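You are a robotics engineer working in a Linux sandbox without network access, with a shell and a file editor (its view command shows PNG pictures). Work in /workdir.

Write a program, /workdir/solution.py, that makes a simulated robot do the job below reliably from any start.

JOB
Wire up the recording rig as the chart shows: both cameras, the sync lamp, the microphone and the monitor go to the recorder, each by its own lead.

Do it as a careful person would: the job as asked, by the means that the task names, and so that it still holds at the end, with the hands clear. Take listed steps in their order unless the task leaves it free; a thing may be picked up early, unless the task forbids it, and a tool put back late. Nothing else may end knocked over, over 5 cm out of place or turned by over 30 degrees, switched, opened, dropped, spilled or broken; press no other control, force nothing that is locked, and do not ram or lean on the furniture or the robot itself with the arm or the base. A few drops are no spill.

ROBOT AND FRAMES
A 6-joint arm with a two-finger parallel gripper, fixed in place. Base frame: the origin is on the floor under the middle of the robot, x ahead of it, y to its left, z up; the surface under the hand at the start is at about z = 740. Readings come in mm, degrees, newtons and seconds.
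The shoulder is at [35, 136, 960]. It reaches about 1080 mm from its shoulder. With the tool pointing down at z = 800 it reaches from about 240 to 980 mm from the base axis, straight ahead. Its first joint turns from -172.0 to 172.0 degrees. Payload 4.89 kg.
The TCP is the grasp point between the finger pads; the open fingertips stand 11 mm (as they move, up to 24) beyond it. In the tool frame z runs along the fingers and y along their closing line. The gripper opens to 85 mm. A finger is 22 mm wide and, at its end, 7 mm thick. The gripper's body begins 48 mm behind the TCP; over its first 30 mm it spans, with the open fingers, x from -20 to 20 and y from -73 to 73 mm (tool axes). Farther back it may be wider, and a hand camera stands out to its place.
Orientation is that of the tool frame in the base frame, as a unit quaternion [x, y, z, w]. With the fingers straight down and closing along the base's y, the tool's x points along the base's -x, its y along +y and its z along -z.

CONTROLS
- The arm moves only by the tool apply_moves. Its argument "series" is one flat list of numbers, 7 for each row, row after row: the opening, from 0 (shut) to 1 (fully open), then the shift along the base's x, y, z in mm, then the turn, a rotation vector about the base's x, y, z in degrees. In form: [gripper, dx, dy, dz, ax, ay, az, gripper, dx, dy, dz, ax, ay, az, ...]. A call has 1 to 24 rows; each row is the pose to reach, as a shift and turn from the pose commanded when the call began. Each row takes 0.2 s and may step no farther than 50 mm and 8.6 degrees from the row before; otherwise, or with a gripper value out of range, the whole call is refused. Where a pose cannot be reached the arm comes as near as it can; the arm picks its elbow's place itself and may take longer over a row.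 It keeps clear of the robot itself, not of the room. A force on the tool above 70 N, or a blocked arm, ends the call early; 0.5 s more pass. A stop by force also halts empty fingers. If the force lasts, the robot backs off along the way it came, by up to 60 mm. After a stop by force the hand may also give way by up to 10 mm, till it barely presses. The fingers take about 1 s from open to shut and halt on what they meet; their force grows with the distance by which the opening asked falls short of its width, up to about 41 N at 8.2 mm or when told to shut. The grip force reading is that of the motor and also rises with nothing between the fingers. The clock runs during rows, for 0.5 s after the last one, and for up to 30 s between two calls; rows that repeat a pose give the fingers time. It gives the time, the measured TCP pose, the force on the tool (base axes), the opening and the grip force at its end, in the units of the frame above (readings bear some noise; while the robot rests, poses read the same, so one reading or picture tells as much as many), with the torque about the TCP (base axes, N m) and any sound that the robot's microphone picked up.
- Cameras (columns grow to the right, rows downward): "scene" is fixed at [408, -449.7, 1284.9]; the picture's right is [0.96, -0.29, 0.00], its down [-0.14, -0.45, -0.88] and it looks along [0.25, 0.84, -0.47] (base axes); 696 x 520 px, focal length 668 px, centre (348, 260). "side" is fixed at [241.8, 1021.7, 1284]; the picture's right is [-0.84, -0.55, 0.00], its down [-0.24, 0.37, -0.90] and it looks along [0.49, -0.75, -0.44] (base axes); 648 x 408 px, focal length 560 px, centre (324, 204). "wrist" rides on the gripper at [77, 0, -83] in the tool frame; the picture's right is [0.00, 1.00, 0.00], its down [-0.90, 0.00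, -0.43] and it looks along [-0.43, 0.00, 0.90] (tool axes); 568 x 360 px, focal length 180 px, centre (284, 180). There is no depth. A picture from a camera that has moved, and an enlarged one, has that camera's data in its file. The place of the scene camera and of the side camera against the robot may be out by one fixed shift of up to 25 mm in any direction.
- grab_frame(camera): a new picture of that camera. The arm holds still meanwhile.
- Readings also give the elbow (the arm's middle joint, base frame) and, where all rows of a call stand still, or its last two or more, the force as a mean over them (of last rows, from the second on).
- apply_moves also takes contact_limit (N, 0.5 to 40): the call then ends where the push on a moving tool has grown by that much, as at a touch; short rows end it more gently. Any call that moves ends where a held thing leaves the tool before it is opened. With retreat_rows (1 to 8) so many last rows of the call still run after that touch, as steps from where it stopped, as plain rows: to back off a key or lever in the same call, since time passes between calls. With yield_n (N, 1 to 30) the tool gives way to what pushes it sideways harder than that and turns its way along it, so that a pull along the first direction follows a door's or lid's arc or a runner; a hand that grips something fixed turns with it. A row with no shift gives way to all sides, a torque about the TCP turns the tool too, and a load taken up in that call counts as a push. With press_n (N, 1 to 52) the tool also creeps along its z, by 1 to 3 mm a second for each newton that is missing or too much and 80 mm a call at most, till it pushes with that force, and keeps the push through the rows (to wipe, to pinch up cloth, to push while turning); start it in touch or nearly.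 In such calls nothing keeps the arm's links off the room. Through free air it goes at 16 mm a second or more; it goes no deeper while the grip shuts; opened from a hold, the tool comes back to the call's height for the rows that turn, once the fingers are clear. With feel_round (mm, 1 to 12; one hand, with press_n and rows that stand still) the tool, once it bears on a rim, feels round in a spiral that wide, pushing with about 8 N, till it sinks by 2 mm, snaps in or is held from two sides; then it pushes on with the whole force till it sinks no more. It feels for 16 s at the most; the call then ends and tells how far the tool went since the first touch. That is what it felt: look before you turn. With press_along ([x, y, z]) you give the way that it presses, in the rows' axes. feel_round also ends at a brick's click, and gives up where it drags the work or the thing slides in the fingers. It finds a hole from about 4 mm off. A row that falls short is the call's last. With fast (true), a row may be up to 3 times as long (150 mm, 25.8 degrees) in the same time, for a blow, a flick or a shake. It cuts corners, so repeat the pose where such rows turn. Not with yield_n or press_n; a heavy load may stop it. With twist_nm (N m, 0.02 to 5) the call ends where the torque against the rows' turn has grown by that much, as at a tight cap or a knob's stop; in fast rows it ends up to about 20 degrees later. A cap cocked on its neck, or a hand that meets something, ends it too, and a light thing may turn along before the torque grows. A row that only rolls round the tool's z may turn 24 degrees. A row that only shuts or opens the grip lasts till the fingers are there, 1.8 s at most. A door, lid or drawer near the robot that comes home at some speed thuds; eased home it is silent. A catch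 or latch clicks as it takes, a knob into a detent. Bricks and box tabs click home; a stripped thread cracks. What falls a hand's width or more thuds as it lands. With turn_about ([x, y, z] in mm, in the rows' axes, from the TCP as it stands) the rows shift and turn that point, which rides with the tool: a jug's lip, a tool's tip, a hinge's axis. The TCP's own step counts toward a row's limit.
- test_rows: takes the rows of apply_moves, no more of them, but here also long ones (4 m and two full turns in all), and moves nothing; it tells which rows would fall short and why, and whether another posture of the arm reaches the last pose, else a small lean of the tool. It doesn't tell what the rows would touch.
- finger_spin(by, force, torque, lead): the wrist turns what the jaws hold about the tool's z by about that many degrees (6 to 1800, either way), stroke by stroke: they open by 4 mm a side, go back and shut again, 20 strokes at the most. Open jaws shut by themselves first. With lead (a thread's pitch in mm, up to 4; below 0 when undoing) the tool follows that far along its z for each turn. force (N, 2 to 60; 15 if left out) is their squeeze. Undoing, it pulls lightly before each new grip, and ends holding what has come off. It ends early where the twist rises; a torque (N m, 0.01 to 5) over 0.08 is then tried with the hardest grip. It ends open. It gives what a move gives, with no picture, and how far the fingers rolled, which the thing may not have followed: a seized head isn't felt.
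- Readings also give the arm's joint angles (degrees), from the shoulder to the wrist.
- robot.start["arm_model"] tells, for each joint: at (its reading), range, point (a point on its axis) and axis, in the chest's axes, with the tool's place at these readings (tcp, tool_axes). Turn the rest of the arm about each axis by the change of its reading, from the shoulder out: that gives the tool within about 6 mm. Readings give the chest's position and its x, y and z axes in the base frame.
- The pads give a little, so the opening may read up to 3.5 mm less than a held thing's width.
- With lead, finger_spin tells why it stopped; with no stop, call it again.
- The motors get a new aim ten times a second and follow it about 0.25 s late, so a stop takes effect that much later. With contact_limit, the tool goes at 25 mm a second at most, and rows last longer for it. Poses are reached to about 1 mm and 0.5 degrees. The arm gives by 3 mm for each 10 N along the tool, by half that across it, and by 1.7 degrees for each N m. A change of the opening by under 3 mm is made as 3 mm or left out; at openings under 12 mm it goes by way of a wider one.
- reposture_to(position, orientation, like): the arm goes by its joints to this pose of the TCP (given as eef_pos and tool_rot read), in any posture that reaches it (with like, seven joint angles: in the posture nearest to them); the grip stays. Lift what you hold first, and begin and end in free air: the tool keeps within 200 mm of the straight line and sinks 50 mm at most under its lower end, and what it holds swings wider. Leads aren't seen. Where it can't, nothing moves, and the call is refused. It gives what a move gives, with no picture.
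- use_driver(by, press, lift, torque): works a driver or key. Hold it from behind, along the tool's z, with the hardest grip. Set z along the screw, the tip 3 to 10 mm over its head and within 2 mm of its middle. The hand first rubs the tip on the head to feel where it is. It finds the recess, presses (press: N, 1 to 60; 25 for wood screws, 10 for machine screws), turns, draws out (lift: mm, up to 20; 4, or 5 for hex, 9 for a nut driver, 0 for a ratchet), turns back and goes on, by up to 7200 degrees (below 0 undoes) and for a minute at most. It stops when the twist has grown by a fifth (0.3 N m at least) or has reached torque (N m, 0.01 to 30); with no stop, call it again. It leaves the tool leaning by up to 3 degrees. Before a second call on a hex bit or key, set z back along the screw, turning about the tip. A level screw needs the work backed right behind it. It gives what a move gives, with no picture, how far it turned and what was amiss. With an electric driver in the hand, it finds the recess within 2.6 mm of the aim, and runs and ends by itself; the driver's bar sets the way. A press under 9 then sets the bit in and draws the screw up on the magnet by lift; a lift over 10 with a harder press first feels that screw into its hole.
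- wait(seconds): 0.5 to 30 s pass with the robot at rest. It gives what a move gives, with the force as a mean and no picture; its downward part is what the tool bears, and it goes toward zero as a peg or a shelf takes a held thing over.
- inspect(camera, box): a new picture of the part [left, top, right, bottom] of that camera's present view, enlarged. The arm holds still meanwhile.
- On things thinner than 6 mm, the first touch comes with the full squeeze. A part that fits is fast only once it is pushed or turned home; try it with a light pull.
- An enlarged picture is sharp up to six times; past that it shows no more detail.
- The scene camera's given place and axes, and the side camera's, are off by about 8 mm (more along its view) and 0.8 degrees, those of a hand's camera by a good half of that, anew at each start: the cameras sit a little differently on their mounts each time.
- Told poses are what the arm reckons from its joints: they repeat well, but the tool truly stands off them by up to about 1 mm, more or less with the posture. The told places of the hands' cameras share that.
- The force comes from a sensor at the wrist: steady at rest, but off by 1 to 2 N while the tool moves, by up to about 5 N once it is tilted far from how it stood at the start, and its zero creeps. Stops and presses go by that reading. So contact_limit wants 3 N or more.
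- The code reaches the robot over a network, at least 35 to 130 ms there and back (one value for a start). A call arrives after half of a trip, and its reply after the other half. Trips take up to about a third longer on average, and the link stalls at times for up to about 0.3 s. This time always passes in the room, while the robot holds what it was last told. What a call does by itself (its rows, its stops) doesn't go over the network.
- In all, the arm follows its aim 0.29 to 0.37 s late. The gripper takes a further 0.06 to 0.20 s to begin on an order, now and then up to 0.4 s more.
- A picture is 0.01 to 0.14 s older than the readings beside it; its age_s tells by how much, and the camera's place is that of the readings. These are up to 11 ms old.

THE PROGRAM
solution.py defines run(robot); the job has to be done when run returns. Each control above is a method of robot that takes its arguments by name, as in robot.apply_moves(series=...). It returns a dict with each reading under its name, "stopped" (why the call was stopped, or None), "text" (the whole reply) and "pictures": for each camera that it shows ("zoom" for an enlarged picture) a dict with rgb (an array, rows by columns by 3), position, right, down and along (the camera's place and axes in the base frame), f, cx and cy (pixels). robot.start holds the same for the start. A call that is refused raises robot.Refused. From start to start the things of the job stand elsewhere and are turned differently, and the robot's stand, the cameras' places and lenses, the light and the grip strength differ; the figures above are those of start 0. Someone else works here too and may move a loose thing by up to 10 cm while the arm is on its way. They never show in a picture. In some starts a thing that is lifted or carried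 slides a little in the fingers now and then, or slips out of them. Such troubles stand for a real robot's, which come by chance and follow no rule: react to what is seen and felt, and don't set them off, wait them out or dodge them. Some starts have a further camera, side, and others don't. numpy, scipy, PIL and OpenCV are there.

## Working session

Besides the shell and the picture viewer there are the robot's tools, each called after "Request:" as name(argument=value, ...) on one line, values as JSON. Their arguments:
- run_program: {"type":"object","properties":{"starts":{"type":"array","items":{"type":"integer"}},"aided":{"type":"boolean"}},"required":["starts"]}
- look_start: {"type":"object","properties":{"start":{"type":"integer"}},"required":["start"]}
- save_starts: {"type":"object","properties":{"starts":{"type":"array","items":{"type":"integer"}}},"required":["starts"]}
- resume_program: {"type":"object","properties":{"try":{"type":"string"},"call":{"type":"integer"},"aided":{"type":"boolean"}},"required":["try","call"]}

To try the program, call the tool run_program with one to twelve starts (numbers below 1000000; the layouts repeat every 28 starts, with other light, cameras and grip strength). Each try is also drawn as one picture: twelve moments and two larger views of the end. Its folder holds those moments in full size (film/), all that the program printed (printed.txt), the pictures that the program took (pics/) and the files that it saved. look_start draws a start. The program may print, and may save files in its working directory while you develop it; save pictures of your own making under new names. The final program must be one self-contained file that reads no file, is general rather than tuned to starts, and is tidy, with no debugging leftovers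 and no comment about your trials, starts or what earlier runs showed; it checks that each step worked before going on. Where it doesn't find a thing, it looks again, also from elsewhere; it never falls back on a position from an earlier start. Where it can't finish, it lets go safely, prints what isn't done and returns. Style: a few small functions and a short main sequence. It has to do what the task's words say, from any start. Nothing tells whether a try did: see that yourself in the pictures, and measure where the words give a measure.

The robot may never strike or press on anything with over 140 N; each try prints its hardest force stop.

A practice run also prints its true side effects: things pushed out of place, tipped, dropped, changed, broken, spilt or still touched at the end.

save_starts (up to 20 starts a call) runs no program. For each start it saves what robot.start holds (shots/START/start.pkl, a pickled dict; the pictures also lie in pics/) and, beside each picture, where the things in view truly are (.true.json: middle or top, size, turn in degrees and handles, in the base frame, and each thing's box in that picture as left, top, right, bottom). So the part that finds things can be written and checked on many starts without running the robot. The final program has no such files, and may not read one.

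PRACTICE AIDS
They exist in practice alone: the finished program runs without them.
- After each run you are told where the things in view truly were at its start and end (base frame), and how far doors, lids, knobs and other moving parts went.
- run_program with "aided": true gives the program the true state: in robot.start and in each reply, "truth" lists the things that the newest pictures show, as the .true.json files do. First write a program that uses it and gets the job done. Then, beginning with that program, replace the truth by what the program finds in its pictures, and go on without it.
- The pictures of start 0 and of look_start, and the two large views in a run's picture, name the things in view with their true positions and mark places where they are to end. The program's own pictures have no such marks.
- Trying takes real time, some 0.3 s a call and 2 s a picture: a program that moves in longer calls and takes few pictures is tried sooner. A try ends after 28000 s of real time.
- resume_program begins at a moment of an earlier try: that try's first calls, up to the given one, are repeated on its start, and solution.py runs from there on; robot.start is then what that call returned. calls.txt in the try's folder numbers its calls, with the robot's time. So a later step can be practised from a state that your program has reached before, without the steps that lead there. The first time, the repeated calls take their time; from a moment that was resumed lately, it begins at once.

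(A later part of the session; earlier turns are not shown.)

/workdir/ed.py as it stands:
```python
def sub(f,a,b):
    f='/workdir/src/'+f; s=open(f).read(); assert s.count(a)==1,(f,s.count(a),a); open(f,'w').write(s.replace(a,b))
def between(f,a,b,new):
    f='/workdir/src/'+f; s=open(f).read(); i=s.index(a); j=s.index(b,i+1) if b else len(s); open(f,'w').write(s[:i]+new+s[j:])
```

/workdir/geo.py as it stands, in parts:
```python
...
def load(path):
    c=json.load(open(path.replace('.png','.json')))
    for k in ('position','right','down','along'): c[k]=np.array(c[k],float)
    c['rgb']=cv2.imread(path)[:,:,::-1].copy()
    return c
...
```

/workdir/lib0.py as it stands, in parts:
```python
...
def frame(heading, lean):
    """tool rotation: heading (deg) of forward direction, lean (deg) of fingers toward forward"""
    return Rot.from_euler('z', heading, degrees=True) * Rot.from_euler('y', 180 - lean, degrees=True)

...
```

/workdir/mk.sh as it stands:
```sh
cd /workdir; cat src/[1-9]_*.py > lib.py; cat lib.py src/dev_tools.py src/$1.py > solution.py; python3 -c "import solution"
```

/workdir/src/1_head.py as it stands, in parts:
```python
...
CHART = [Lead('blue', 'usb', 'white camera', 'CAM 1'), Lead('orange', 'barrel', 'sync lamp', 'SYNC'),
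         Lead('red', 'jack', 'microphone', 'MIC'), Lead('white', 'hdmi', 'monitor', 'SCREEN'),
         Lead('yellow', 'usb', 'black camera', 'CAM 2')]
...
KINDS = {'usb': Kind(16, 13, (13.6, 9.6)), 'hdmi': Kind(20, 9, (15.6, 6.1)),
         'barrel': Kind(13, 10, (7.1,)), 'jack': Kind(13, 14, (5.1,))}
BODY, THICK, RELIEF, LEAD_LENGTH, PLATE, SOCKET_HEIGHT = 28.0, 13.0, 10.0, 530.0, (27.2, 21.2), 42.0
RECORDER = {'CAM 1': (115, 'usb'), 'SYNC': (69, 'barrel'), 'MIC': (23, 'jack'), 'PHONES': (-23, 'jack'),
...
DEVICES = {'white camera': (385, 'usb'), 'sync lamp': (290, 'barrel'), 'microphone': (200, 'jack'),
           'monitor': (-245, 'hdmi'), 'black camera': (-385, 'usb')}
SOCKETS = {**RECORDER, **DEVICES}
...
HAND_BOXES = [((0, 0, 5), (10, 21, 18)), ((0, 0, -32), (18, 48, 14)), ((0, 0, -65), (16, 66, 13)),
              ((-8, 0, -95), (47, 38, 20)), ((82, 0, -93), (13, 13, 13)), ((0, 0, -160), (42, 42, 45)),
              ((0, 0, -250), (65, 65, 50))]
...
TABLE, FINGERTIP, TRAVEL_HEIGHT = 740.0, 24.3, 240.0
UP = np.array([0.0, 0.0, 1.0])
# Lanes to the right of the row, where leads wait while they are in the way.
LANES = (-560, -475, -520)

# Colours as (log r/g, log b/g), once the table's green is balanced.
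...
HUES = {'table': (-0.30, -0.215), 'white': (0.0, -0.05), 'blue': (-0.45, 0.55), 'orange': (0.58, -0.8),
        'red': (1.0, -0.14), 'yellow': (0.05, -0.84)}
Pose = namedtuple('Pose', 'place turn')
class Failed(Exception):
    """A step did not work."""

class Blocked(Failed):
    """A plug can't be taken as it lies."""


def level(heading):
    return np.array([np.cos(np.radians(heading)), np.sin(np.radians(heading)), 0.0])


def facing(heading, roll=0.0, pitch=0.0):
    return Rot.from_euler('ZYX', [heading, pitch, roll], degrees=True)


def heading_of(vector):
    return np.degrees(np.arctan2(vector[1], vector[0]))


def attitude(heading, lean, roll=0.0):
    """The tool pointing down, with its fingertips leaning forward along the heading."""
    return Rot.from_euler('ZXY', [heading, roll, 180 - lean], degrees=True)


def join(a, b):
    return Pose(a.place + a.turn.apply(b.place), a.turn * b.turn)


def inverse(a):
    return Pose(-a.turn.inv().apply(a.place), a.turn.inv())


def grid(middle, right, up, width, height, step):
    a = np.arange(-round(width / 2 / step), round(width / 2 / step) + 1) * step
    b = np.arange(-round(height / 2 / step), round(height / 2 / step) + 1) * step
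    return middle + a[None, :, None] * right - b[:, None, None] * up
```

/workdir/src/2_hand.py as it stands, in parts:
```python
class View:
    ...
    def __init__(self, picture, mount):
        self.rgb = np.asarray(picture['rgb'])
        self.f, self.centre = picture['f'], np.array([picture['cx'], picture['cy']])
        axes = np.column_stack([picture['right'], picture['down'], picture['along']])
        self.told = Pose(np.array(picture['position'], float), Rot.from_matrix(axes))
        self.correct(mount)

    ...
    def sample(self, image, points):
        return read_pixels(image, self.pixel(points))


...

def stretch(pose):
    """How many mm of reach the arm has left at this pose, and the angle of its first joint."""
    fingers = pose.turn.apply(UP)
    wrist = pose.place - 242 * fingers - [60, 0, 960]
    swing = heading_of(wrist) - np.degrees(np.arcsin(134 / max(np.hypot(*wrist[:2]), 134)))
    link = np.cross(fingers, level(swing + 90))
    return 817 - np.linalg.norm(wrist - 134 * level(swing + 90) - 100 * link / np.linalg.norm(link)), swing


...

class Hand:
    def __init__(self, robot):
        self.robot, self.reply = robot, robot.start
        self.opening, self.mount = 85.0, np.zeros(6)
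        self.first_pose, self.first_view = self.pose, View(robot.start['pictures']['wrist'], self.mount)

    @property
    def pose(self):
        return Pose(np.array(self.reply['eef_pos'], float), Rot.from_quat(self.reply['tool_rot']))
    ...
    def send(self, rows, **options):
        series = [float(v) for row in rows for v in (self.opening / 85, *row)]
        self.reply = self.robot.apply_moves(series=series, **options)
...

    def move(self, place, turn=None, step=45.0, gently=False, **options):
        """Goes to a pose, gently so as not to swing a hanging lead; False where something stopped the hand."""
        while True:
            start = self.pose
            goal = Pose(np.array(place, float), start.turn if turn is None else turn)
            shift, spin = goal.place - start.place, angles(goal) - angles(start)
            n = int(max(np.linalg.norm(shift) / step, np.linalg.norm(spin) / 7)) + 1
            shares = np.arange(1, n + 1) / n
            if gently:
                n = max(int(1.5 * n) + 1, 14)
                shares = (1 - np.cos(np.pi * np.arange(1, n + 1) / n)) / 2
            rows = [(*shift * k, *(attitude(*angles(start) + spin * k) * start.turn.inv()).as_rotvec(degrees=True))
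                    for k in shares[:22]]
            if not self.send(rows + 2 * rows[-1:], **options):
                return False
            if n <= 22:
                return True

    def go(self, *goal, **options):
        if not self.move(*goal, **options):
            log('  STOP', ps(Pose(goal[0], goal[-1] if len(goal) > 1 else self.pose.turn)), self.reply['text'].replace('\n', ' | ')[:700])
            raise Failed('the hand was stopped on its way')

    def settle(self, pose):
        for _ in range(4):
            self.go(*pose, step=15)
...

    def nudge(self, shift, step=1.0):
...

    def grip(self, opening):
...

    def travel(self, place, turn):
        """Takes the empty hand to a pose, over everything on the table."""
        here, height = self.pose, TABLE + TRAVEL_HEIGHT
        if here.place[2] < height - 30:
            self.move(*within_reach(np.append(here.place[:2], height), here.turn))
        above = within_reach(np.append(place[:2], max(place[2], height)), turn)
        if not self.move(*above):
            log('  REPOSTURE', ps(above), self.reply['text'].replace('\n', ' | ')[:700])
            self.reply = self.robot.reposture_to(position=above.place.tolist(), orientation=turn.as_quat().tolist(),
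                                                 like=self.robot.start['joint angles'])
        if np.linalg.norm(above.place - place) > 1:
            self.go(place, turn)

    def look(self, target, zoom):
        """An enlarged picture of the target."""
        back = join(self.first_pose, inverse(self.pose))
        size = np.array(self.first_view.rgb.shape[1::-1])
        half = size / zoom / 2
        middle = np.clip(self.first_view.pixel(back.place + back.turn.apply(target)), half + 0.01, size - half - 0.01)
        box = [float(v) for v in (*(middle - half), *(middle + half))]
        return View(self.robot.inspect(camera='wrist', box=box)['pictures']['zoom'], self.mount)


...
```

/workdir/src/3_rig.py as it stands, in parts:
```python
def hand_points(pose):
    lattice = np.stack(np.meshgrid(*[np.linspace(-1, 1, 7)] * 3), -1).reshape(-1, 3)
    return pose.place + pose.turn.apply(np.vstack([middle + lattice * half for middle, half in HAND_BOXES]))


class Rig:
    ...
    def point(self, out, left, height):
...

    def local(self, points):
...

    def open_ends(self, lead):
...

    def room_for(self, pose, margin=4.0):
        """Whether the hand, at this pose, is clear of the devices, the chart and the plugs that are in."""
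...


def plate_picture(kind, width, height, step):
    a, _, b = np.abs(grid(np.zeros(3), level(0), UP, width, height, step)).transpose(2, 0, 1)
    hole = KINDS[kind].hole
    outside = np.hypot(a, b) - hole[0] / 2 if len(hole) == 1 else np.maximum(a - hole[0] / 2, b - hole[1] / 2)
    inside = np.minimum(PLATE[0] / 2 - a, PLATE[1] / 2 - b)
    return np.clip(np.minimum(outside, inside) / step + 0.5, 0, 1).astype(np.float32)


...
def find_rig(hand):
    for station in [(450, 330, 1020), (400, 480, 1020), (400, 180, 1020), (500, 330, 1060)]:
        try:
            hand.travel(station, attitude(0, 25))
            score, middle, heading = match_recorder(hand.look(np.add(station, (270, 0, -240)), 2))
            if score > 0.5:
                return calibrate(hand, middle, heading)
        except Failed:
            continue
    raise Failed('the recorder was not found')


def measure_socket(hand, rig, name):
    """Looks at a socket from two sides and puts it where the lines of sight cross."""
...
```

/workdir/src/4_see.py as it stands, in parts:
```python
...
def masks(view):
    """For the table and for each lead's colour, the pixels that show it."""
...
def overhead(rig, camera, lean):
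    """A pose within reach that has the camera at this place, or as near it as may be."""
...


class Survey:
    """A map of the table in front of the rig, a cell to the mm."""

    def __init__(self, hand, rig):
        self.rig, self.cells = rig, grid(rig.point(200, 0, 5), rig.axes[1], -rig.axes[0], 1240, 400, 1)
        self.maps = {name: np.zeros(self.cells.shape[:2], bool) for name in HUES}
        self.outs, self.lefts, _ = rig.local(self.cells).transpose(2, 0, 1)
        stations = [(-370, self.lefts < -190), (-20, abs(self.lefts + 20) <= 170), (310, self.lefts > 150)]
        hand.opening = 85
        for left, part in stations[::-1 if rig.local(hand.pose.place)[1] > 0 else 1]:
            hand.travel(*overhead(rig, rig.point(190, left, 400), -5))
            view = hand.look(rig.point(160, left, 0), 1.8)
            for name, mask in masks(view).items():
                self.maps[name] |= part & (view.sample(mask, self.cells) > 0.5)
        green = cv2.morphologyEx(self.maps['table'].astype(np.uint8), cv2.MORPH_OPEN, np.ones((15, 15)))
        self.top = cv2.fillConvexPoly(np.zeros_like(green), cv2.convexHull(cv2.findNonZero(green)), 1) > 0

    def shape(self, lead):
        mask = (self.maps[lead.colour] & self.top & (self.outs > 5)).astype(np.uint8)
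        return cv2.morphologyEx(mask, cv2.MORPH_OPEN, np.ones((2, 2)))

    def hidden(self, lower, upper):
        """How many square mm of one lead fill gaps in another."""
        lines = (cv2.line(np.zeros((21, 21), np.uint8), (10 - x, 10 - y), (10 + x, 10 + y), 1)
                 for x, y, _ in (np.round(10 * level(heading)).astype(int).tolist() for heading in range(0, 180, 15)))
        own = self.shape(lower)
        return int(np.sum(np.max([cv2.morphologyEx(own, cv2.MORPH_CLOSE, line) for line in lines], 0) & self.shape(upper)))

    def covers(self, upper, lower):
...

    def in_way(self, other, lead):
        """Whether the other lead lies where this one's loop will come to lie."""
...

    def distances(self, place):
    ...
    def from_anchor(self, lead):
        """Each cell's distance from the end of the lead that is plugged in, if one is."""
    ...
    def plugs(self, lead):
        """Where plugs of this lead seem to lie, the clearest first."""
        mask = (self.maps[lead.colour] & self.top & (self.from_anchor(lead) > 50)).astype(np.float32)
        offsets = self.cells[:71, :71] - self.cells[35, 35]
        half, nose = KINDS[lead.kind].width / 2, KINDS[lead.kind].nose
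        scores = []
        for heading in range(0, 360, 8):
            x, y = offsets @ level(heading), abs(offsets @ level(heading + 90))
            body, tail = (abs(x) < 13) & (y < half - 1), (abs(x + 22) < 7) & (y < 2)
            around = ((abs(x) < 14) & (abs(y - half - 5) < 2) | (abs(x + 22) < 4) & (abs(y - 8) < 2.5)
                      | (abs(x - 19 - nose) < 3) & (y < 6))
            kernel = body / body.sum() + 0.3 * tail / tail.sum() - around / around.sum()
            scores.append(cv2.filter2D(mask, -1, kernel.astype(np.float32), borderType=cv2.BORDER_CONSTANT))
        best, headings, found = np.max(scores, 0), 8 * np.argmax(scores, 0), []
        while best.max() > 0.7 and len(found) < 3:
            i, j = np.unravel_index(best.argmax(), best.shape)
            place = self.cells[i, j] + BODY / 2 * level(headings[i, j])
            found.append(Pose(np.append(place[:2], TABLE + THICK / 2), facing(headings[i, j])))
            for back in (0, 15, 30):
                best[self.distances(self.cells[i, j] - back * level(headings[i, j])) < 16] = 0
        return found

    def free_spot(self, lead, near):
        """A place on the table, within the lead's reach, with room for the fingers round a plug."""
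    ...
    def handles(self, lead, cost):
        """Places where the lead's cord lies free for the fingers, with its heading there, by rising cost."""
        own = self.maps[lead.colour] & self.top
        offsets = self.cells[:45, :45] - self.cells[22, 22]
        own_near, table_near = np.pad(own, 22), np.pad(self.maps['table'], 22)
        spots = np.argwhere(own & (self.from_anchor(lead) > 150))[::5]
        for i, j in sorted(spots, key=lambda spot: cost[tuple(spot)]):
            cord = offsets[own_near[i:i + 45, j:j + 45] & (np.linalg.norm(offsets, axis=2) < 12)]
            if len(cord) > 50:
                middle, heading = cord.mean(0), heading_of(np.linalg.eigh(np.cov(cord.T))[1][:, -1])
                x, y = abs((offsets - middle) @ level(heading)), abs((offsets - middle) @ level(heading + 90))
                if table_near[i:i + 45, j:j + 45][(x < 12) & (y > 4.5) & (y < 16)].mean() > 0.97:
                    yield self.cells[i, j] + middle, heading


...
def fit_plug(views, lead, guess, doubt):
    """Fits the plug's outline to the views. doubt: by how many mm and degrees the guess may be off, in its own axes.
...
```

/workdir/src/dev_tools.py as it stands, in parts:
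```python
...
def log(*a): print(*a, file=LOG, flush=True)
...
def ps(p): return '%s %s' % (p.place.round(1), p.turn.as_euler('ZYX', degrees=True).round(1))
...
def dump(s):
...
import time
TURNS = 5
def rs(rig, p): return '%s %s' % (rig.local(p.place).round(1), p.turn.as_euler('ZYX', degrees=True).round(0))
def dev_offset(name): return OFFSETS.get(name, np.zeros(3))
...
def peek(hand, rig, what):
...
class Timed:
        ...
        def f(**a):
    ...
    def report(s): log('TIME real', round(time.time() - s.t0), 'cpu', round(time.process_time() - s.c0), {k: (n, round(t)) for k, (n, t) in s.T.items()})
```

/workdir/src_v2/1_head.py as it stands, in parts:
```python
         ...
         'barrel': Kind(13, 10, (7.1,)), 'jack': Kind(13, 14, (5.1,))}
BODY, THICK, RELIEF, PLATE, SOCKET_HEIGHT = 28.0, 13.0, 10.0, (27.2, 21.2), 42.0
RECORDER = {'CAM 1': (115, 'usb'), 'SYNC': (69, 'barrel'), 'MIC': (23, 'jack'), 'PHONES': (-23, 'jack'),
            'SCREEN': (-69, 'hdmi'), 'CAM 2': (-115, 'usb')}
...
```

View /workdir/v/a.png

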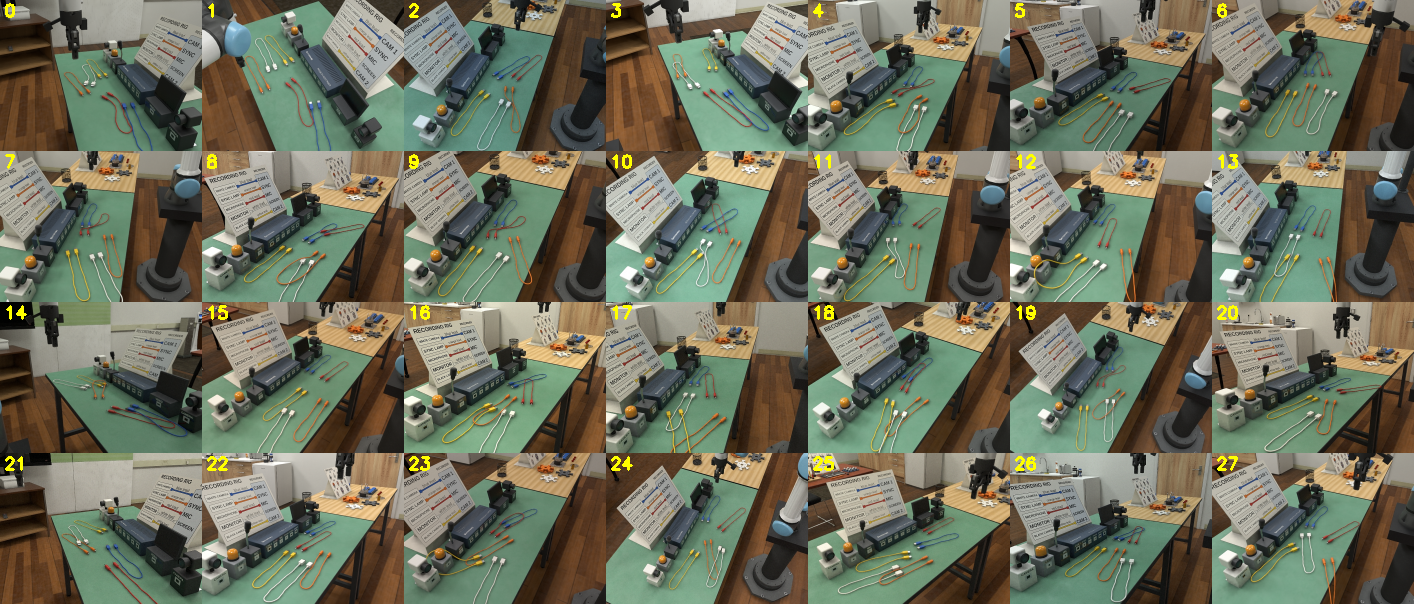

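```bash
cd /workdir && cp -r src src_v3
python3 - <<'EOF'
from ed import *
sub('1_head.py','''# Lanes to the right of the row, where leads wait while they are in the way.
LANES = (-560, -475, -520)
''','''SHOULDER = np.array([60.0, 0.0, 960.0])
# To the right of the row, leads wait in lanes while they are in the way: where the front and the back end lie.
ROW_END, LANES = -425, [(-515, -560), (-485, -515), (-455, -470)]
TURNS = 8
''')
sub('1_head.py','''class Blocked(Failed):
    """A plug can't be taken as it lies."""


''','')
between('2_hand.py','def stretch(pose):','class Hand:','''def wrist(pose):
    """The arm at this pose: the middle of its wrist, the direction of the link before that, and its first joint."""
    fingers = pose.turn.apply(UP)
    middle = pose.place - 242 * fingers
    swing = heading_of(middle - SHOULDER) - np.degrees(np.arcsin(134 / max(np.hypot(*(middle - SHOULDER)[:2]), 134)))
    link = np.cross(fingers, level(swing + 90))
    return middle, link / np.linalg.norm(link), swing


def stretch(pose):
    """How many mm of reach the arm has left at this pose."""
    middle, link, swing = wrist(pose)
    return 817 - np.linalg.norm(middle - 100 * link - 134 * level(swing + 90) - SHOULDER)


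def reachable(pose, spare=5.0):
    x, y, _ = wrist(pose)[1] @ pose.turn.as_matrix()
    return spare < stretch(pose) < 640 and abs(heading_of([-x, y])) < 170


def within_reach(place, turn):
    """This pose, drawn towards the robot by as much as need be."""
    poses = [Pose(place - pull * level(heading_of(place)), turn) for pull in range(0, 400, 10)]
    return next((pose for pose in poses if stretch(pose) > 20), poses[-1])


def angles(pose):
    """Heading, lean and roll of the tool, the heading within the wrist's range."""
    heading, roll, pitch = pose.turn.as_euler('ZXY', degrees=True)
    swing = wrist(pose)[2]
    return np.array([(heading - swing + 180) % 360 - 180 + swing, 180 - pitch % 360, roll])


def way(start, goal, shares):
    """Poses at these shares of the way."""
    shift, spin = goal.place - start.place, angles(goal) - angles(start)
    return [Pose(start.place + share * shift, attitude(*angles(start) + share * spin)) for share in shares]


''')
between('2_hand.py','    def move(self','    def go(self','''    def move(self, place, turn=None, step=45.0, gently=False, **options):
        """Goes to a pose, gently so as not to swing a hanging lead; False where something stopped the hand."""
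        shares = [0]
        while shares[-1] < 0.999:
            start = self.pose
            goal = Pose(np.array(place, float), start.turn if turn is None else turn)
            n = int(max(np.linalg.norm(goal.place - start.place) / step, np.linalg.norm(angles(goal) - angles(start)) / 7)) + 1
            shares = SWINGLESS * min(14 / n, 1) if gently else np.arange(1, min(n, 22) + 1) / n
            rows = [(*pose.place - start.place, *(pose.turn * start.turn.inv()).as_rotvec(degrees=True))
                    for pose in way(start, goal, shares)]
            if not self.send(rows + 2 * rows[-1:], **options):
                return False
        return True

''')
sub('1_head.py','TURNS = 8\n','''# Shares of a move, row by row, that leave a hanging lead at rest: it swings once in seven rows.
SWINGLESS = np.cumsum(np.convolve(np.ones(7), np.ones(14))) / 98
TURNS = 8
''')
between('2_hand.py','    def travel(self','    def look(self','')
sub('3_rig.py','''    lattice = np.stack(np.meshgrid(*[np.linspace(-1, 1, 7)] * 3), -1).reshape(-1, 3)
    return pose.place + pose.turn.apply(np.vstack([middle + lattice * half for middle, half in HAND_BOXES]))
''','''    """Points that fill the hand and the wrist."""
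    cube = np.stack(np.meshgrid(*[np.linspace(-1, 1, 7)] * 3), -1).reshape(-1, 3)
    boxes = np.vstack([centre + cube * half for centre, half in HAND_BOXES])
    middle, link, _ = wrist(pose)
    housing = middle - 100 * link + 55 * cube / np.maximum(np.linalg.norm(cube, axis=1, keepdims=True), 1)
    return np.vstack([pose.place + pose.turn.apply(boxes), housing])
''')
sub('3_rig.py','''def plate_picture(''','''def travel(hand, rig, place, turn):
    """Takes the empty hand to a pose, over everything on the table."""
    for height in TABLE + np.arange(220, 480, 50):
        start, goal = (within_reach(np.append(pose.place[:2], max(pose.place[2], height)), pose.turn)
                       for pose in (hand.pose, Pose(place, turn)))
        if all(rig.room_for(pose, 20) for pose in way(start, goal, np.linspace(0.1, 0.9, 12))):
            break
    if hand.pose.place[2] < height - 5:
        hand.move(*start)
    if not hand.move(*goal):
        log('  REPOSTURE', ps(goal), hand.reply['text'].replace('\\n', ' | ')[:700])
        hand.reply = hand.robot.reposture_to(position=goal.place.tolist(), orientation=turn.as_quat().tolist(),
                                             like=hand.robot.start['joint angles'])
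    if np.linalg.norm(goal.place - place) > 1:
        hand.go(place, turn)


def plate_picture(''')
sub('3_rig.py','hand.travel(station, attitude(0, 25))','hand.go(station, attitude(0, 25))')
between('4_see.py','    def __init__(self, hand, rig):','    def hidden(','''    def __init__(self, hand, rig):
        self.rig, self.cells = rig, grid(rig.point(30, 0, 5), rig.axes[1], -rig.axes[0], 1240, 740, 1)
        self.outs, self.lefts, _ = rig.local(self.cells).transpose(2, 0, 1)
        maps, front = {name: np.zeros(self.outs.shape, bool) for name in HUES}, self.outs > 5
        stations = [(-160, -500, ~front & (self.lefts < ROW_END)), (160, -370, front & (self.lefts < -190)),
                    (160, -20, front & (abs(self.lefts + 20) <= 170)), (160, 310, front & (self.lefts > 150))]
        hand.opening = 85
        for out, left, part in stations[::-1 if rig.local(hand.pose.place)[1] > -100 else 1]:
            travel(hand, rig, *overhead(rig, rig.point(max(out + 30, 0), left, 400), -5))
            view = hand.look(rig.point(out, left, 0), 1.8)
            for name, mask in masks(view).items():
                maps[name] |= part & (view.sample(mask, self.cells) > 0.5)
        green = cv2.morphologyEx(maps['table'].astype(np.uint8), cv2.MORPH_OPEN, np.ones((15, 15)))
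        self.top = cv2.fillConvexPoly(np.zeros_like(green), cv2.convexHull(cv2.findNonZero(green)), 1) > 0
        self.maps = {name: mask & self.top for name, mask in maps.items()}

    def shape(self, lead):
        return cv2.morphologyEx(self.maps[lead.colour].astype(np.uint8), cv2.MORPH_OPEN, np.ones((2, 2)))

''')
sub('4_see.py','(self.maps[lead.colour] & self.top & (self.from_anchor(lead) > 50))','(self.maps[lead.colour] & (self.from_anchor(lead) > 50))')
sub('4_see.py','own = self.maps[lead.colour] & self.top\n','own = self.maps[lead.colour]\n')
sub('4_see.py','np.argwhere(own & (self.from_anchor(lead) > 150))[::5]','np.argwhere(own)[::5]')
sub('dev_tools.py','TURNS = 5\n','')
EOF
cat > src/5_do.py <<'EOF'
def along(pose, distance):
    return pose.place + pose.turn.apply([distance, 0, 0])


def flat(pose):
    return Pose(pose.place, facing(heading_of(pose.turn.apply(level(0)))))


def grasp_of(lean, back=6.0):
    """The tool in the frame of a plug: the fingers this far behind its shoulder, their tips just above its underside."""
    s, c = np.sin(np.radians(lean)), np.cos(np.radians(lean))
    return Pose(np.array([-8 * c - 21.3 * s - back, 0, 21.3 * c + 8 * s + 4 - THICK / 2]), attitude(0, lean))


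def seated(rig, name, skew=0.0):
    """The pose of a plug that is home in this socket, yawed and rolled by skew about the middle of its nose."""
    turn = facing(rig.heading + skew, skew)
    return Pose(rig.sockets[name] + 8 * level(rig.heading) - turn.apply([8, 0, 0]), turn)


def least_skew(rig, name, grasp):
    """By how many degrees a plug has to be held askew for the arm to reach this socket."""
    return next((skew for skew in range(10) if reachable(join(seated(rig, name, skew), grasp), 5 - skew)), 10)


def choose_grasp(rig, plug, name=None):
    """A grasp with reach and room at the plug and, if a socket is named, with as straight a way in as any."""
    grasps = [grasp_of(lean) for lean in (30, 35, 26, 40, 44, 48, 20, 12, 4)]
    if name:
        grasps = [g for g in grasps if rig.room_for(join(seated(rig, name), g))]
        grasps.sort(key=lambda g: -min(stretch(join(seated(rig, name), g)), 20))
        grasps = [g for g in grasps if least_skew(rig, name, g) <= least_skew(rig, name, grasps[0])]
    return next((g for g in grasps if reachable(join(plug, g)) and rig.room_for(join(plug, g))), None)


def look_at_plug(hand, rig, lead, guess):
    """Measures a plug from above. Gives the view and the plug's pose, which is None where no plug lies flat."""
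    middle = along(guess, -BODY / 2)
    travel(hand, rig, *overhead(rig, middle + 310 * UP + 85 * rig.axes[0], 0))
    view = hand.look(middle, 6)
    ways = [guess, Pose(along(guess, -BODY), guess.turn * facing(180))]
    plug, share = max((fit_plug([view], lead, pose, [20, 20, 0, 0, 0, 40]) for pose in ways), key=lambda fit: fit[1])
    log('  look', round(share, 2), rs(rig, plug))
    return view, plug if share > 0.6 else None


def pick_up(hand, rig, lead, above, plug, grasp):
    """Closes the fingers on a plug that lies on the table. Gives its pose in the tool's frame."""
    width = KINDS[lead.kind].width
    hand.opening = width + 9
    tool = join(plug, grasp)
    travel(hand, rig, tool.place + 35 * UP, tool.turn)
    near = hand.look(along(plug, -BODY / 2), 5)
    plug, _ = fit_plug([above, near], lead, plug, [10, 10, 2, 0, 2, 20])
    plug, share = fit_plug([near], lead, plug, [1, 3, 0, 0, 0, 1])
    log('  refit', round(share, 2), rs(rig, plug))
    if share < 0.4:
        raise Failed('the plug is no longer where it was')
    tool = join(flat(plug), grasp)
    hand.settle(Pose(tool.place + 18 * UP, tool.turn))
    hand.move(*tool, contact_limit=5)
    short = hand.pose.place[2] - tool.place[2]
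    if short > 3.5:
        log('  STOP', ps(tool), hand.reply['text'].replace('\n', ' | ')[:700])
        raise Failed('something lies under the fingers')
    gripped = hand.grip(0)
    log('  grip', round(short, 1), gripped, hand.reply['grasp_force'])
    if abs(gripped - width) > 1.2:
        raise Failed('the fingers did not close on the plug alone')
    return Pose(join(inverse(hand.pose), plug).place * [1, 0, 1], grasp.turn.inv())


def drape(hand, rig, spot, heading, drop):
    """Lifts the held lead until its end, so far down, hangs free, and trails it from the spot along the heading."""
    here, ahead = hand.pose.place, level(rig.heading + heading)
    raised = attitude(rig.heading + heading, max(angles(hand.pose)[1], 20) + 20)
    touch = spot + drop / 12 * ahead + drop * UP
    hand.go(here + 15 * UP, contact_limit=6)
    hand.go(*within_reach(here + 150 * UP + 20 * rig.axes[0], hand.pose.turn))
    hand.go(*within_reach(rig.point(150, rig.local(here)[1], drop + 70), raised), gently=True)
    hand.go(*within_reach(touch + 70 * UP, raised), gently=True)
    peek(hand, rig, 'hang')
    for forward, up, step in [(0, 15, 20), (0, -8, 1.1), (50, -20, 8), (150, -110, 20)]:
        hand.go(*within_reach(touch + forward * ahead + up * UP, raised), step=step)
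    log('  draped at', rig.local(spot))


def lay_down(hand, spot, turn=None):
    """Lets go of whatever the fingers hold, on the table at this spot if its cord reaches that far."""
    here, turn = hand.pose.place, hand.pose.turn if turn is None else turn
    if hand.opening == 0 and hand.reply['grip_width'] > 1 and here[2] > TABLE + 40:
        hand.move(*within_reach(np.append(spot[:2], TABLE + 70), turn), **guarded(hand))
        hand.move(hand.pose.place - (hand_points(hand.pose)[:, 2].min() - TABLE - 3) * UP, contact_limit=4)
    hand.grip(min(hand.reply['grip_width'] + 10, 85))
    hand.move(*within_reach(hand.pose.place + 50 * UP, hand.pose.turn))


def guarded(hand):
    """Low down, the hand goes slowly and stops at a touch or a tug."""
    return {} if hand.pose.place[2] > TABLE + 250 else {'contact_limit': 6}


def see_held(hand, lead, held):
    """Measures how the plug sits in the fingers now."""
    guess = join(hand.pose, held)
    plug, share = fit_plug([hand.look(along(guess, -BODY / 2), 4.5)], lead, guess, [1.5, 1, 1.5, 1, 6, 1])
    log('  held', round(share, 2), ps(join(inverse(guess), plug)), hand.reply['grip_width'])
    if share < 0.3 or abs(hand.reply['grip_width'] - KINDS[lead.kind].width) > 1.5:
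        raise Failed('the plug is not in the fingers')
    return join(inverse(hand.pose), plug)


def push(hand, ahead, home, nose, limit):
    """Pushes on in short steps, giving way to the sides, until the plug snaps in, bears on the plate or sticks.

    Then eases off, and tells whether it snapped in, and how far from home it stands."""
    hand.nudge(0 * ahead)
    zero, aside = hand.force, np.zeros(3)
    trace = []  # dev
    for _ in range(30):
        moved = hand.nudge(1.5 * ahead + np.clip(aside / 8, -0.6, 0.6))
        gap, force = (home - hand.pose.place) @ ahead, (zero - hand.force) @ ahead
        snapped, aside = 'snap' in hand.reply['text'], hand.force - zero + force * ahead
        if force > 2: trace.append('%.1f:%.0f(%.0f)%s' % (gap, force, np.linalg.norm(aside), 'S' * snapped))  # dev
        if snapped or not moved or gap < -5 or force > (limit if gap < (nose + 3) / 2 else 11):
            break
    log('  push', ' '.join(trace), '' if moved else 'SHORT')
    hand.nudge(-force / 2.8 * ahead + np.clip(aside / 8, -1, 1))
    return snapped, gap


def feel(hand, ahead, home):
    """Feels round for the hole with the plug's nose. Tells the same as push."""
    zero = hand.force
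    hand.send([(0,) * 6] * 3, press_n=17, press_along=ahead.tolist(), feel_round=4)
    snapped, gap = 'snap' in hand.reply['text'], (home - hand.pose.place) @ ahead
    log('  feel', snapped, round(gap, 1), hand.force - zero, hand.reply['text'][:400].replace('\n', ' | '))
    hand.nudge((hand.force - zero) @ ahead / 2.8 * ahead)
    return snapped, gap


def let_go(hand, rig, lead):
    hand.grip(KINDS[lead.kind].width + 10)
    hand.go(hand.pose.place + 25 * UP + 15 * rig.axes[0])


def grip_behind(hand, rig, name, gap):
    """Closes the fingers behind the body of a plug that stands off from its socket by gap."""
    place, turn = grasp_of(40, BODY + 2 + gap)
    tools = [join(Pose(rig.sockets[name], facing(rig.heading, roll)), Pose(place - 5 * UP, turn)) for roll in range(0, 40, 4)]
    tool = next((tool for tool in tools if reachable(tool, 15 + gap)), tools[-1])
    hand.opening = 20
    travel(hand, rig, tool.place + 30 * UP, tool.turn)
    hand.go(*tool, contact_limit=5)
    hand.grip(0)


def push_home(hand, rig, lead, name, gap):
    """Presses a plug that stands off right in. Tells whether it snapped in."""
    grip_behind(hand, rig, name, gap + 2)
    snapped, _ = push(hand, -rig.axes[0], hand.pose.place - (gap + 6) * rig.axes[0], 99, 30)
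    let_go(hand, rig, lead)
    return snapped


def unplug(hand, rig, survey, lead):
    """Draws out the end of the lead that is in, and lays it down, to begin with this lead afresh."""
    name, = {lead.device, lead.socket} & rig.filled
    grip_behind(hand, rig, name, 0)
    hand.nudge(30 * rig.axes[0], 1.5)
    rig.filled.remove(name)
    log('  unplugged', name, hand.reply['grip_width'], 'pop' in hand.reply['text'])
    lay_down(hand, survey.free_spot(lead, hand.pose.place))


def plug_in(hand, rig, lead, held, name):
    """Brings the held plug to its socket and pushes it home."""
    ahead, nose = -rig.axes[0], KINDS[lead.kind].nose
    skew = least_skew(rig, name, inverse(held))
    tool = join(seated(rig, name, skew), inverse(held))
    hand.go(*within_reach(tool.place - 110 * ahead + 60 * UP, tool.turn), **guarded(hand))
    hand.go(*within_reach(tool.place - 45 * ahead + 30 * UP, tool.turn), contact_limit=6)
    for _ in range(3):
        hand.go(tool.place - (nose + 20) * ahead, tool.turn, contact_limit=8)
        held = see_held(hand, lead, held)
        tool = join(seated(rig, name, skew), inverse(held))
        hand.settle(Pose(tool.place - (nose + 3) * ahead, tool.turn))
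        snapped, gap = push(hand, ahead, tool.place, nose, 23)
        if not snapped and gap > (nose + 3) / 2:
            snapped, gap = feel(hand, ahead, tool.place)
        if snapped or gap < (nose + 3) / 2:
            let_go(hand, rig, lead)
            rig.filled.add(name)
            if not snapped:
                check(hand, rig, lead, name)
            return
        hand.nudge(-10 * ahead, 3)
    raise Failed(f'the plug does not enter {name}')


def see_gap(hand, rig, lead, name):
    """By how many mm the plug in this socket stands off from home; None where there is none."""
    home, hand.opening = seated(rig, name), 85
    for out, aside in [(90, 0), (170, -60), (60, 60)]:
        travel(hand, rig, *overhead(rig, home.place + [out, aside, 290] @ rig.axes, 0))
        view = hand.look(along(home, -BODY / 2), 5.5)
        fits = [fit_plug([view], lead, Pose(along(home, -gap), home.turn), [20, 1.5, 0, 0, 0, 3]) for gap in (0, 7)]
        plug, share = max(fits, key=lambda fit: fit[1])
        off = join(inverse(home), plug).place
        log('  seen', name, round(share, 2), off)
        if share > 0.4 and abs(off[1]) < 4:
            return -off[0]
    return None


def check(hand, rig, lead, name):
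    """Checks by sight that the plug is home, and presses it in if it stands off. Tells whether it is home."""
    gap = see_gap(hand, rig, lead, name)
    if gap is not None and gap > 2.5:
        gap = 0 if push_home(hand, rig, lead, name, gap) else see_gap(hand, rig, lead, name)
    (rig.filled.discard if gap is None else rig.filled.add)(name)
    return gap is not None and gap <= 2.5


def take_plug(hand, rig, survey, lead, name, tried):
    """Grips a loose plug of the lead, in a way that suits the socket if it can.

    Gives the plug's pose in the tool's frame and whether the grasp suits, or None and False."""
    guesses = [guess for guess in survey.plugs(lead) if all(np.linalg.norm(guess.place - place) > 10 for place in tried)]
    for socket in [name, None][:len(rig.open_ends(lead))]:
        for guess in (guess for guess in guesses if choose_grasp(rig, guess, socket)):
            above, plug = look_at_plug(hand, rig, lead, guess)
            grasp = plug and choose_grasp(rig, plug, socket)
            if grasp:
                tried.append(guess.place)
                held = pick_up(hand, rig, lead, above, plug, grasp)
                tried.pop()
                return held, socket is not None
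    return None, False


def shift_by_cord(hand, rig, survey, lead):
    """Takes a loose lead by its cord, as near behind a plug as may be, and lays that end out in the open."""
    behind = [survey.distances(along(plug, -90)) for plug in survey.plugs(lead)[:2]]
    for spot, heading in survey.handles(lead, np.min(behind, 0) if behind else survey.outs):
        tools = [Pose(np.append(spot[:2], TABLE + FINGERTIP), attitude(h, 0)) for h in (heading, heading + 180)]
        tools = [tool for tool in tools if reachable(tool) and rig.room_for(tool)]
        if tools:
            break
    else:
        raise Failed(f'the {lead.colour} lead is not to be got at')
    tool = min(tools, key=lambda tool: abs(angles(tool)[0]))
    log('  cord at', rig.local(spot), round(heading))
    hand.opening = 16
    travel(hand, rig, tool.place + 20 * UP, tool.turn)
    hand.move(tool.place - 2 * UP, tool.turn, contact_limit=4)
    hand.nudge(0.5 * UP)
    if not 1 < hand.grip(0) < 9:
        raise Failed('the cord is not in the fingers')
    spot = survey.free_spot(lead, spot)
    heading = -90 * np.sign(rig.local(spot)[1])
    drape(hand, rig, spot, heading, 150)
    lay_down(hand, spot + 160 * level(rig.heading + heading))


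def choose(rig, survey, leads, parked):
    """The lead to take next, and whether it has to be parked rather than wired.

    Only a lead with none on top of it is lifted, and none is wired over one that is still loose."""
    for lead in leads:
        if len(rig.open_ends(lead)) == 1:
            return lead, False
    lying = [lead for lead in leads if lead not in parked]
    free = [lead for lead in lying if not any(survey.covers(other, lead) for other in lying if other != lead)] or lying
    log('  free', [lead.colour for lead in free], {a.colour[0] + '/' + b.colour[0]: survey.hidden(b, a) for a in lying for b in lying if a != b and survey.hidden(b, a)})
    for lead in free[::-1] + [lead for lead in parked if lead in leads][-1:]:
        if not any(survey.in_way(other, lead) for other in lying if other != lead):
            return lead, False
    return min(free, key=lambda lead: ('red', 'blue', 'orange', 'white', 'yellow').index(lead.colour)), True


def put_aside(hand, rig, front, back):
    """Lays the held lead out straight along a lane."""
    usual = attitude(rig.heading + 10, angles(hand.pose)[1])
    drape(hand, rig, rig.point(240, front, 0), 0, HANG)
    lay_down(hand, rig.point(-250, back, 0), usual)


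def advance(hand, rig, survey, lead, park, parked, tried):
    """Plugs in one end of the lead, or parks it, or lays it out so that a plug can be taken."""
    ends = rig.open_ends(lead)
    name = max(ends, key=SOCKETS.get)
    held, suits = take_plug(hand, rig, survey, lead, None if park else name, tried)
    if lead in parked:
        parked.remove(lead)
    if len(ends) == 1 and held:
        hand.go(hand.pose.place + 40 * UP + 10 * rig.axes[0], contact_limit=6)
        plug_in(hand, rig, lead, held, name)
    elif len(ends) == 1:
        unplug(hand, rig, survey, lead)
    elif suits:
        drape(hand, rig, survey.free_spot(lead, rig.point(190, SOCKETS[name][0] - 290, 0)), 90, HANG)
        plug_in(hand, rig, lead, held, name)
    elif held:
        put_aside(hand, rig, *LANES[len(parked) % len(LANES)])
        parked.append(lead)
    else:
        shift_by_cord(hand, rig, survey, lead)


def wire(hand, rig, turns):
    """Works on until every lead is in at both ends, or has been tried often enough."""
    parked, tried = [], []
    while leads := [lead for lead in CHART if rig.open_ends(lead) and turns[lead] < TURNS]:
        survey = Survey(hand, rig)
        lead, park = choose(rig, survey, leads, parked)
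        turns[lead] += 1
        log(lead.colour, 'PARK' * park, rig.open_ends(lead), 't', hand.reply['t'], dump(survey))
        try:
            advance(hand, rig, survey, lead, park, parked, tried)
        except Failed as trouble:
            log('  FAILED', trouble, hand.reply['stopped'], rig.local(hand.pose.place))
            lay_down(hand, survey.free_spot(lead, hand.pose.place))


def check_all(hand, rig):
    """Looks at every socket. Gives those that don't hold their plug."""
    ends = sorted(((lead, name) for lead in CHART for name in (lead.device, lead.socket)), key=lambda end: -SOCKETS[end[1]][0])
    return [name for lead, name in ends if not check(hand, rig, lead, name)]


def run(robot):
    robot = Timed(robot)  # dev
    hand, turns, loose = Hand(robot), Counter(), 'all'
    try:
        rig = find_rig(hand)
        for name in sorted(DEVICES, key=DEVICES.get):
            rig.sockets[name] = measure_socket(hand, rig, name)
        log('rig', rig.origin, round(rig.heading, 1), 'slack', round(stretch(join(seated(rig, 'white camera'), grasp_of(48)))))
        for _ in range(3):
            wire(hand, rig, turns)
            loose = check_all(hand, rig)
            if not loose:
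                break
        travel(hand, rig, rig.point(300, -100, 330), attitude(0, 10))
    except (Failed, robot.Refused) as trouble:
        print('stopped:', trouble)
    print('not done:', loose)
    robot.report()  # dev
EOF
python3 - <<'EOF'
from ed import *
sub('1_head.py',"BODY, THICK, RELIEF, LEAD_LENGTH, PLATE, SOCKET_HEIGHT = 28.0, 13.0, 10.0, 530.0, (27.2, 21.2), 42.0","BODY, THICK, RELIEF, PLATE, SOCKET_HEIGHT = 28.0, 13.0, 10.0, (27.2, 21.2), 42.0\nHANG = 552.0  # how far a lead reaches down from the hand that holds one of its plugs")
EOF
grep -n "stretch(.*)\[" src/[1-5]*.py; grep -n "hand.travel" src/[1-5]*.py; sh mk.sh none; python3 - <<'EOF'
import pickle
for s in range(28):
    d=pickle.load(open(f'/workdir/shots/{s}/start.pkl','rb')); print(s,d['eef_pos'],end='; ')
EOF
```

```text
0 [515.4, 220.2, 1014.5]; 1 [338.8, 355.0, 1042.8]; 2 [535.6, 164.2, 1026.9]; 3 [434.0, 284.5, 1079.1]; 4 [556.7, 65.9, 1015.6]; 5 [522.5, 83.9, 1097.2]; 6 [302.4, 352.4, 1020.9]; 7 [575.7, 125.3, 1030.6]; 8 [224.1, 467.9, 1108.6]; 9 [61.5, 528.3, 1112.4]; 10 [552.4, 92.3, 1054.8]; 11 [559.1, 38.5, 1032.6]; 12 [542.0, -157.8, 1070.5]; 13 [560.8, -8.5, 1081.2]; 14 [329.7, 414.3, 1040.7]; 15 [593.6, 36.5, 1076.5]; 16 [571.7, 25.1, 1116.5]; 17 [599.6, 13.1, 1100.8]; 18 [523.3, -33.8, 1026.3]; 19 [546.0, 29.8, 1074.5]; 20 [549.6, 109.0, 1027.7]; 21 [283.7, 436.6, 1068.3]; 22 [523.2, 274.5, 1115.5]; 23 [537.7, -158.0, 1097.6]; 24 [559.7, -1.7, 1045.0]; 25 [424.0, 179.8, 1060.3]; 26 [556.7, 60.0, 1103.2]; 27 [325.6, 318.3, 1100.8]; 
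```

```bash
cd /workdir && cat > src/exp5.py <<'EOF'
class Done(Exception): pass
main_run, main_plug_in = run, plug_in
def skew_test(hand, rig, lead, held, name):
    ahead, nose = -rig.axes[0], 13
    def seat(yaw, roll):
        turn = facing(rig.heading + yaw, roll)
        return Pose(rig.sockets[name] + 11 * level(rig.heading) - turn.apply([11, 0, 0]), turn)
    tool = join(seat(6, 6), inverse(held))
    hand.go(*within_reach(tool.place - 110 * ahead + 60 * UP, tool.turn))
    hand.go(*within_reach(tool.place - 45 * ahead + 30 * UP, tool.turn), contact_limit=6)
    for yaw, roll in LIST:
        tool = join(seat(yaw, roll), inverse(held))
        if stretch(tool) < -1: log('skip', yaw, roll, round(stretch(tool))); continue
        hand.go(tool.place - (nose + 20) * ahead, tool.turn, contact_limit=8)
        held = see_held(hand, lead, held)
        tool = join(seat(yaw, roll), inverse(held))
        hand.settle(Pose(tool.place - (nose + 3) * ahead, tool.turn))
        log('skew', yaw, roll, 'left', round(stretch(tool)), 'held', ps(held))
        snapped, gap = push(hand, ahead, tool.place, 99, 24)
        t = [t for t in hand.robot.grab_frame(camera='wrist')['truth'] if t['name'] == 'blue plug' and t['centre'][2] > 765]
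        log('  true', [(round(-(np.array(k['centre']) - rig.sockets[name]) @ ahead - 12.5, 1), k['yaw'] + 90 - round(rig.heading)) for k in t], hand.reply['grip_width'])
        hand.nudge(-20 * ahead, 1.5)
    raise Done
def run(robot):
    global plug_in, choose, LIST
    s = {571.7: 16, 552.4: 10, 523.3: 18, 575.7: 7}.get(round(robot.start['eef_pos'][0], 1))
    if s is None: return main_run(robot)
    grasp_of.__defaults__ = (14.0 if s in (16, 18) else 6.0,)
    LIST = [(6, 6), (4, 8), (8, 2), (0, 12), (9, 0), (5, 5), (2, 10), (10, 4)] if s == 16 else [(0, 6), (4, 0), (4, 4), (0, 9), (6, 0), (6, 3), (0, 12), (8, 0), (6, 6), (4, 8)]
    plug_in = skew_test
    def choose(rig, survey, leads, parked):
        top = [l for l in CHART[1:] if l not in parked and survey.covers(l, CHART[0])]
        return (top[0], True) if top else (CHART[0], False)
    try: main_run(robot)
    except Done: pass
EOF
sh mk.sh exp5
```

```text
(no output)
```

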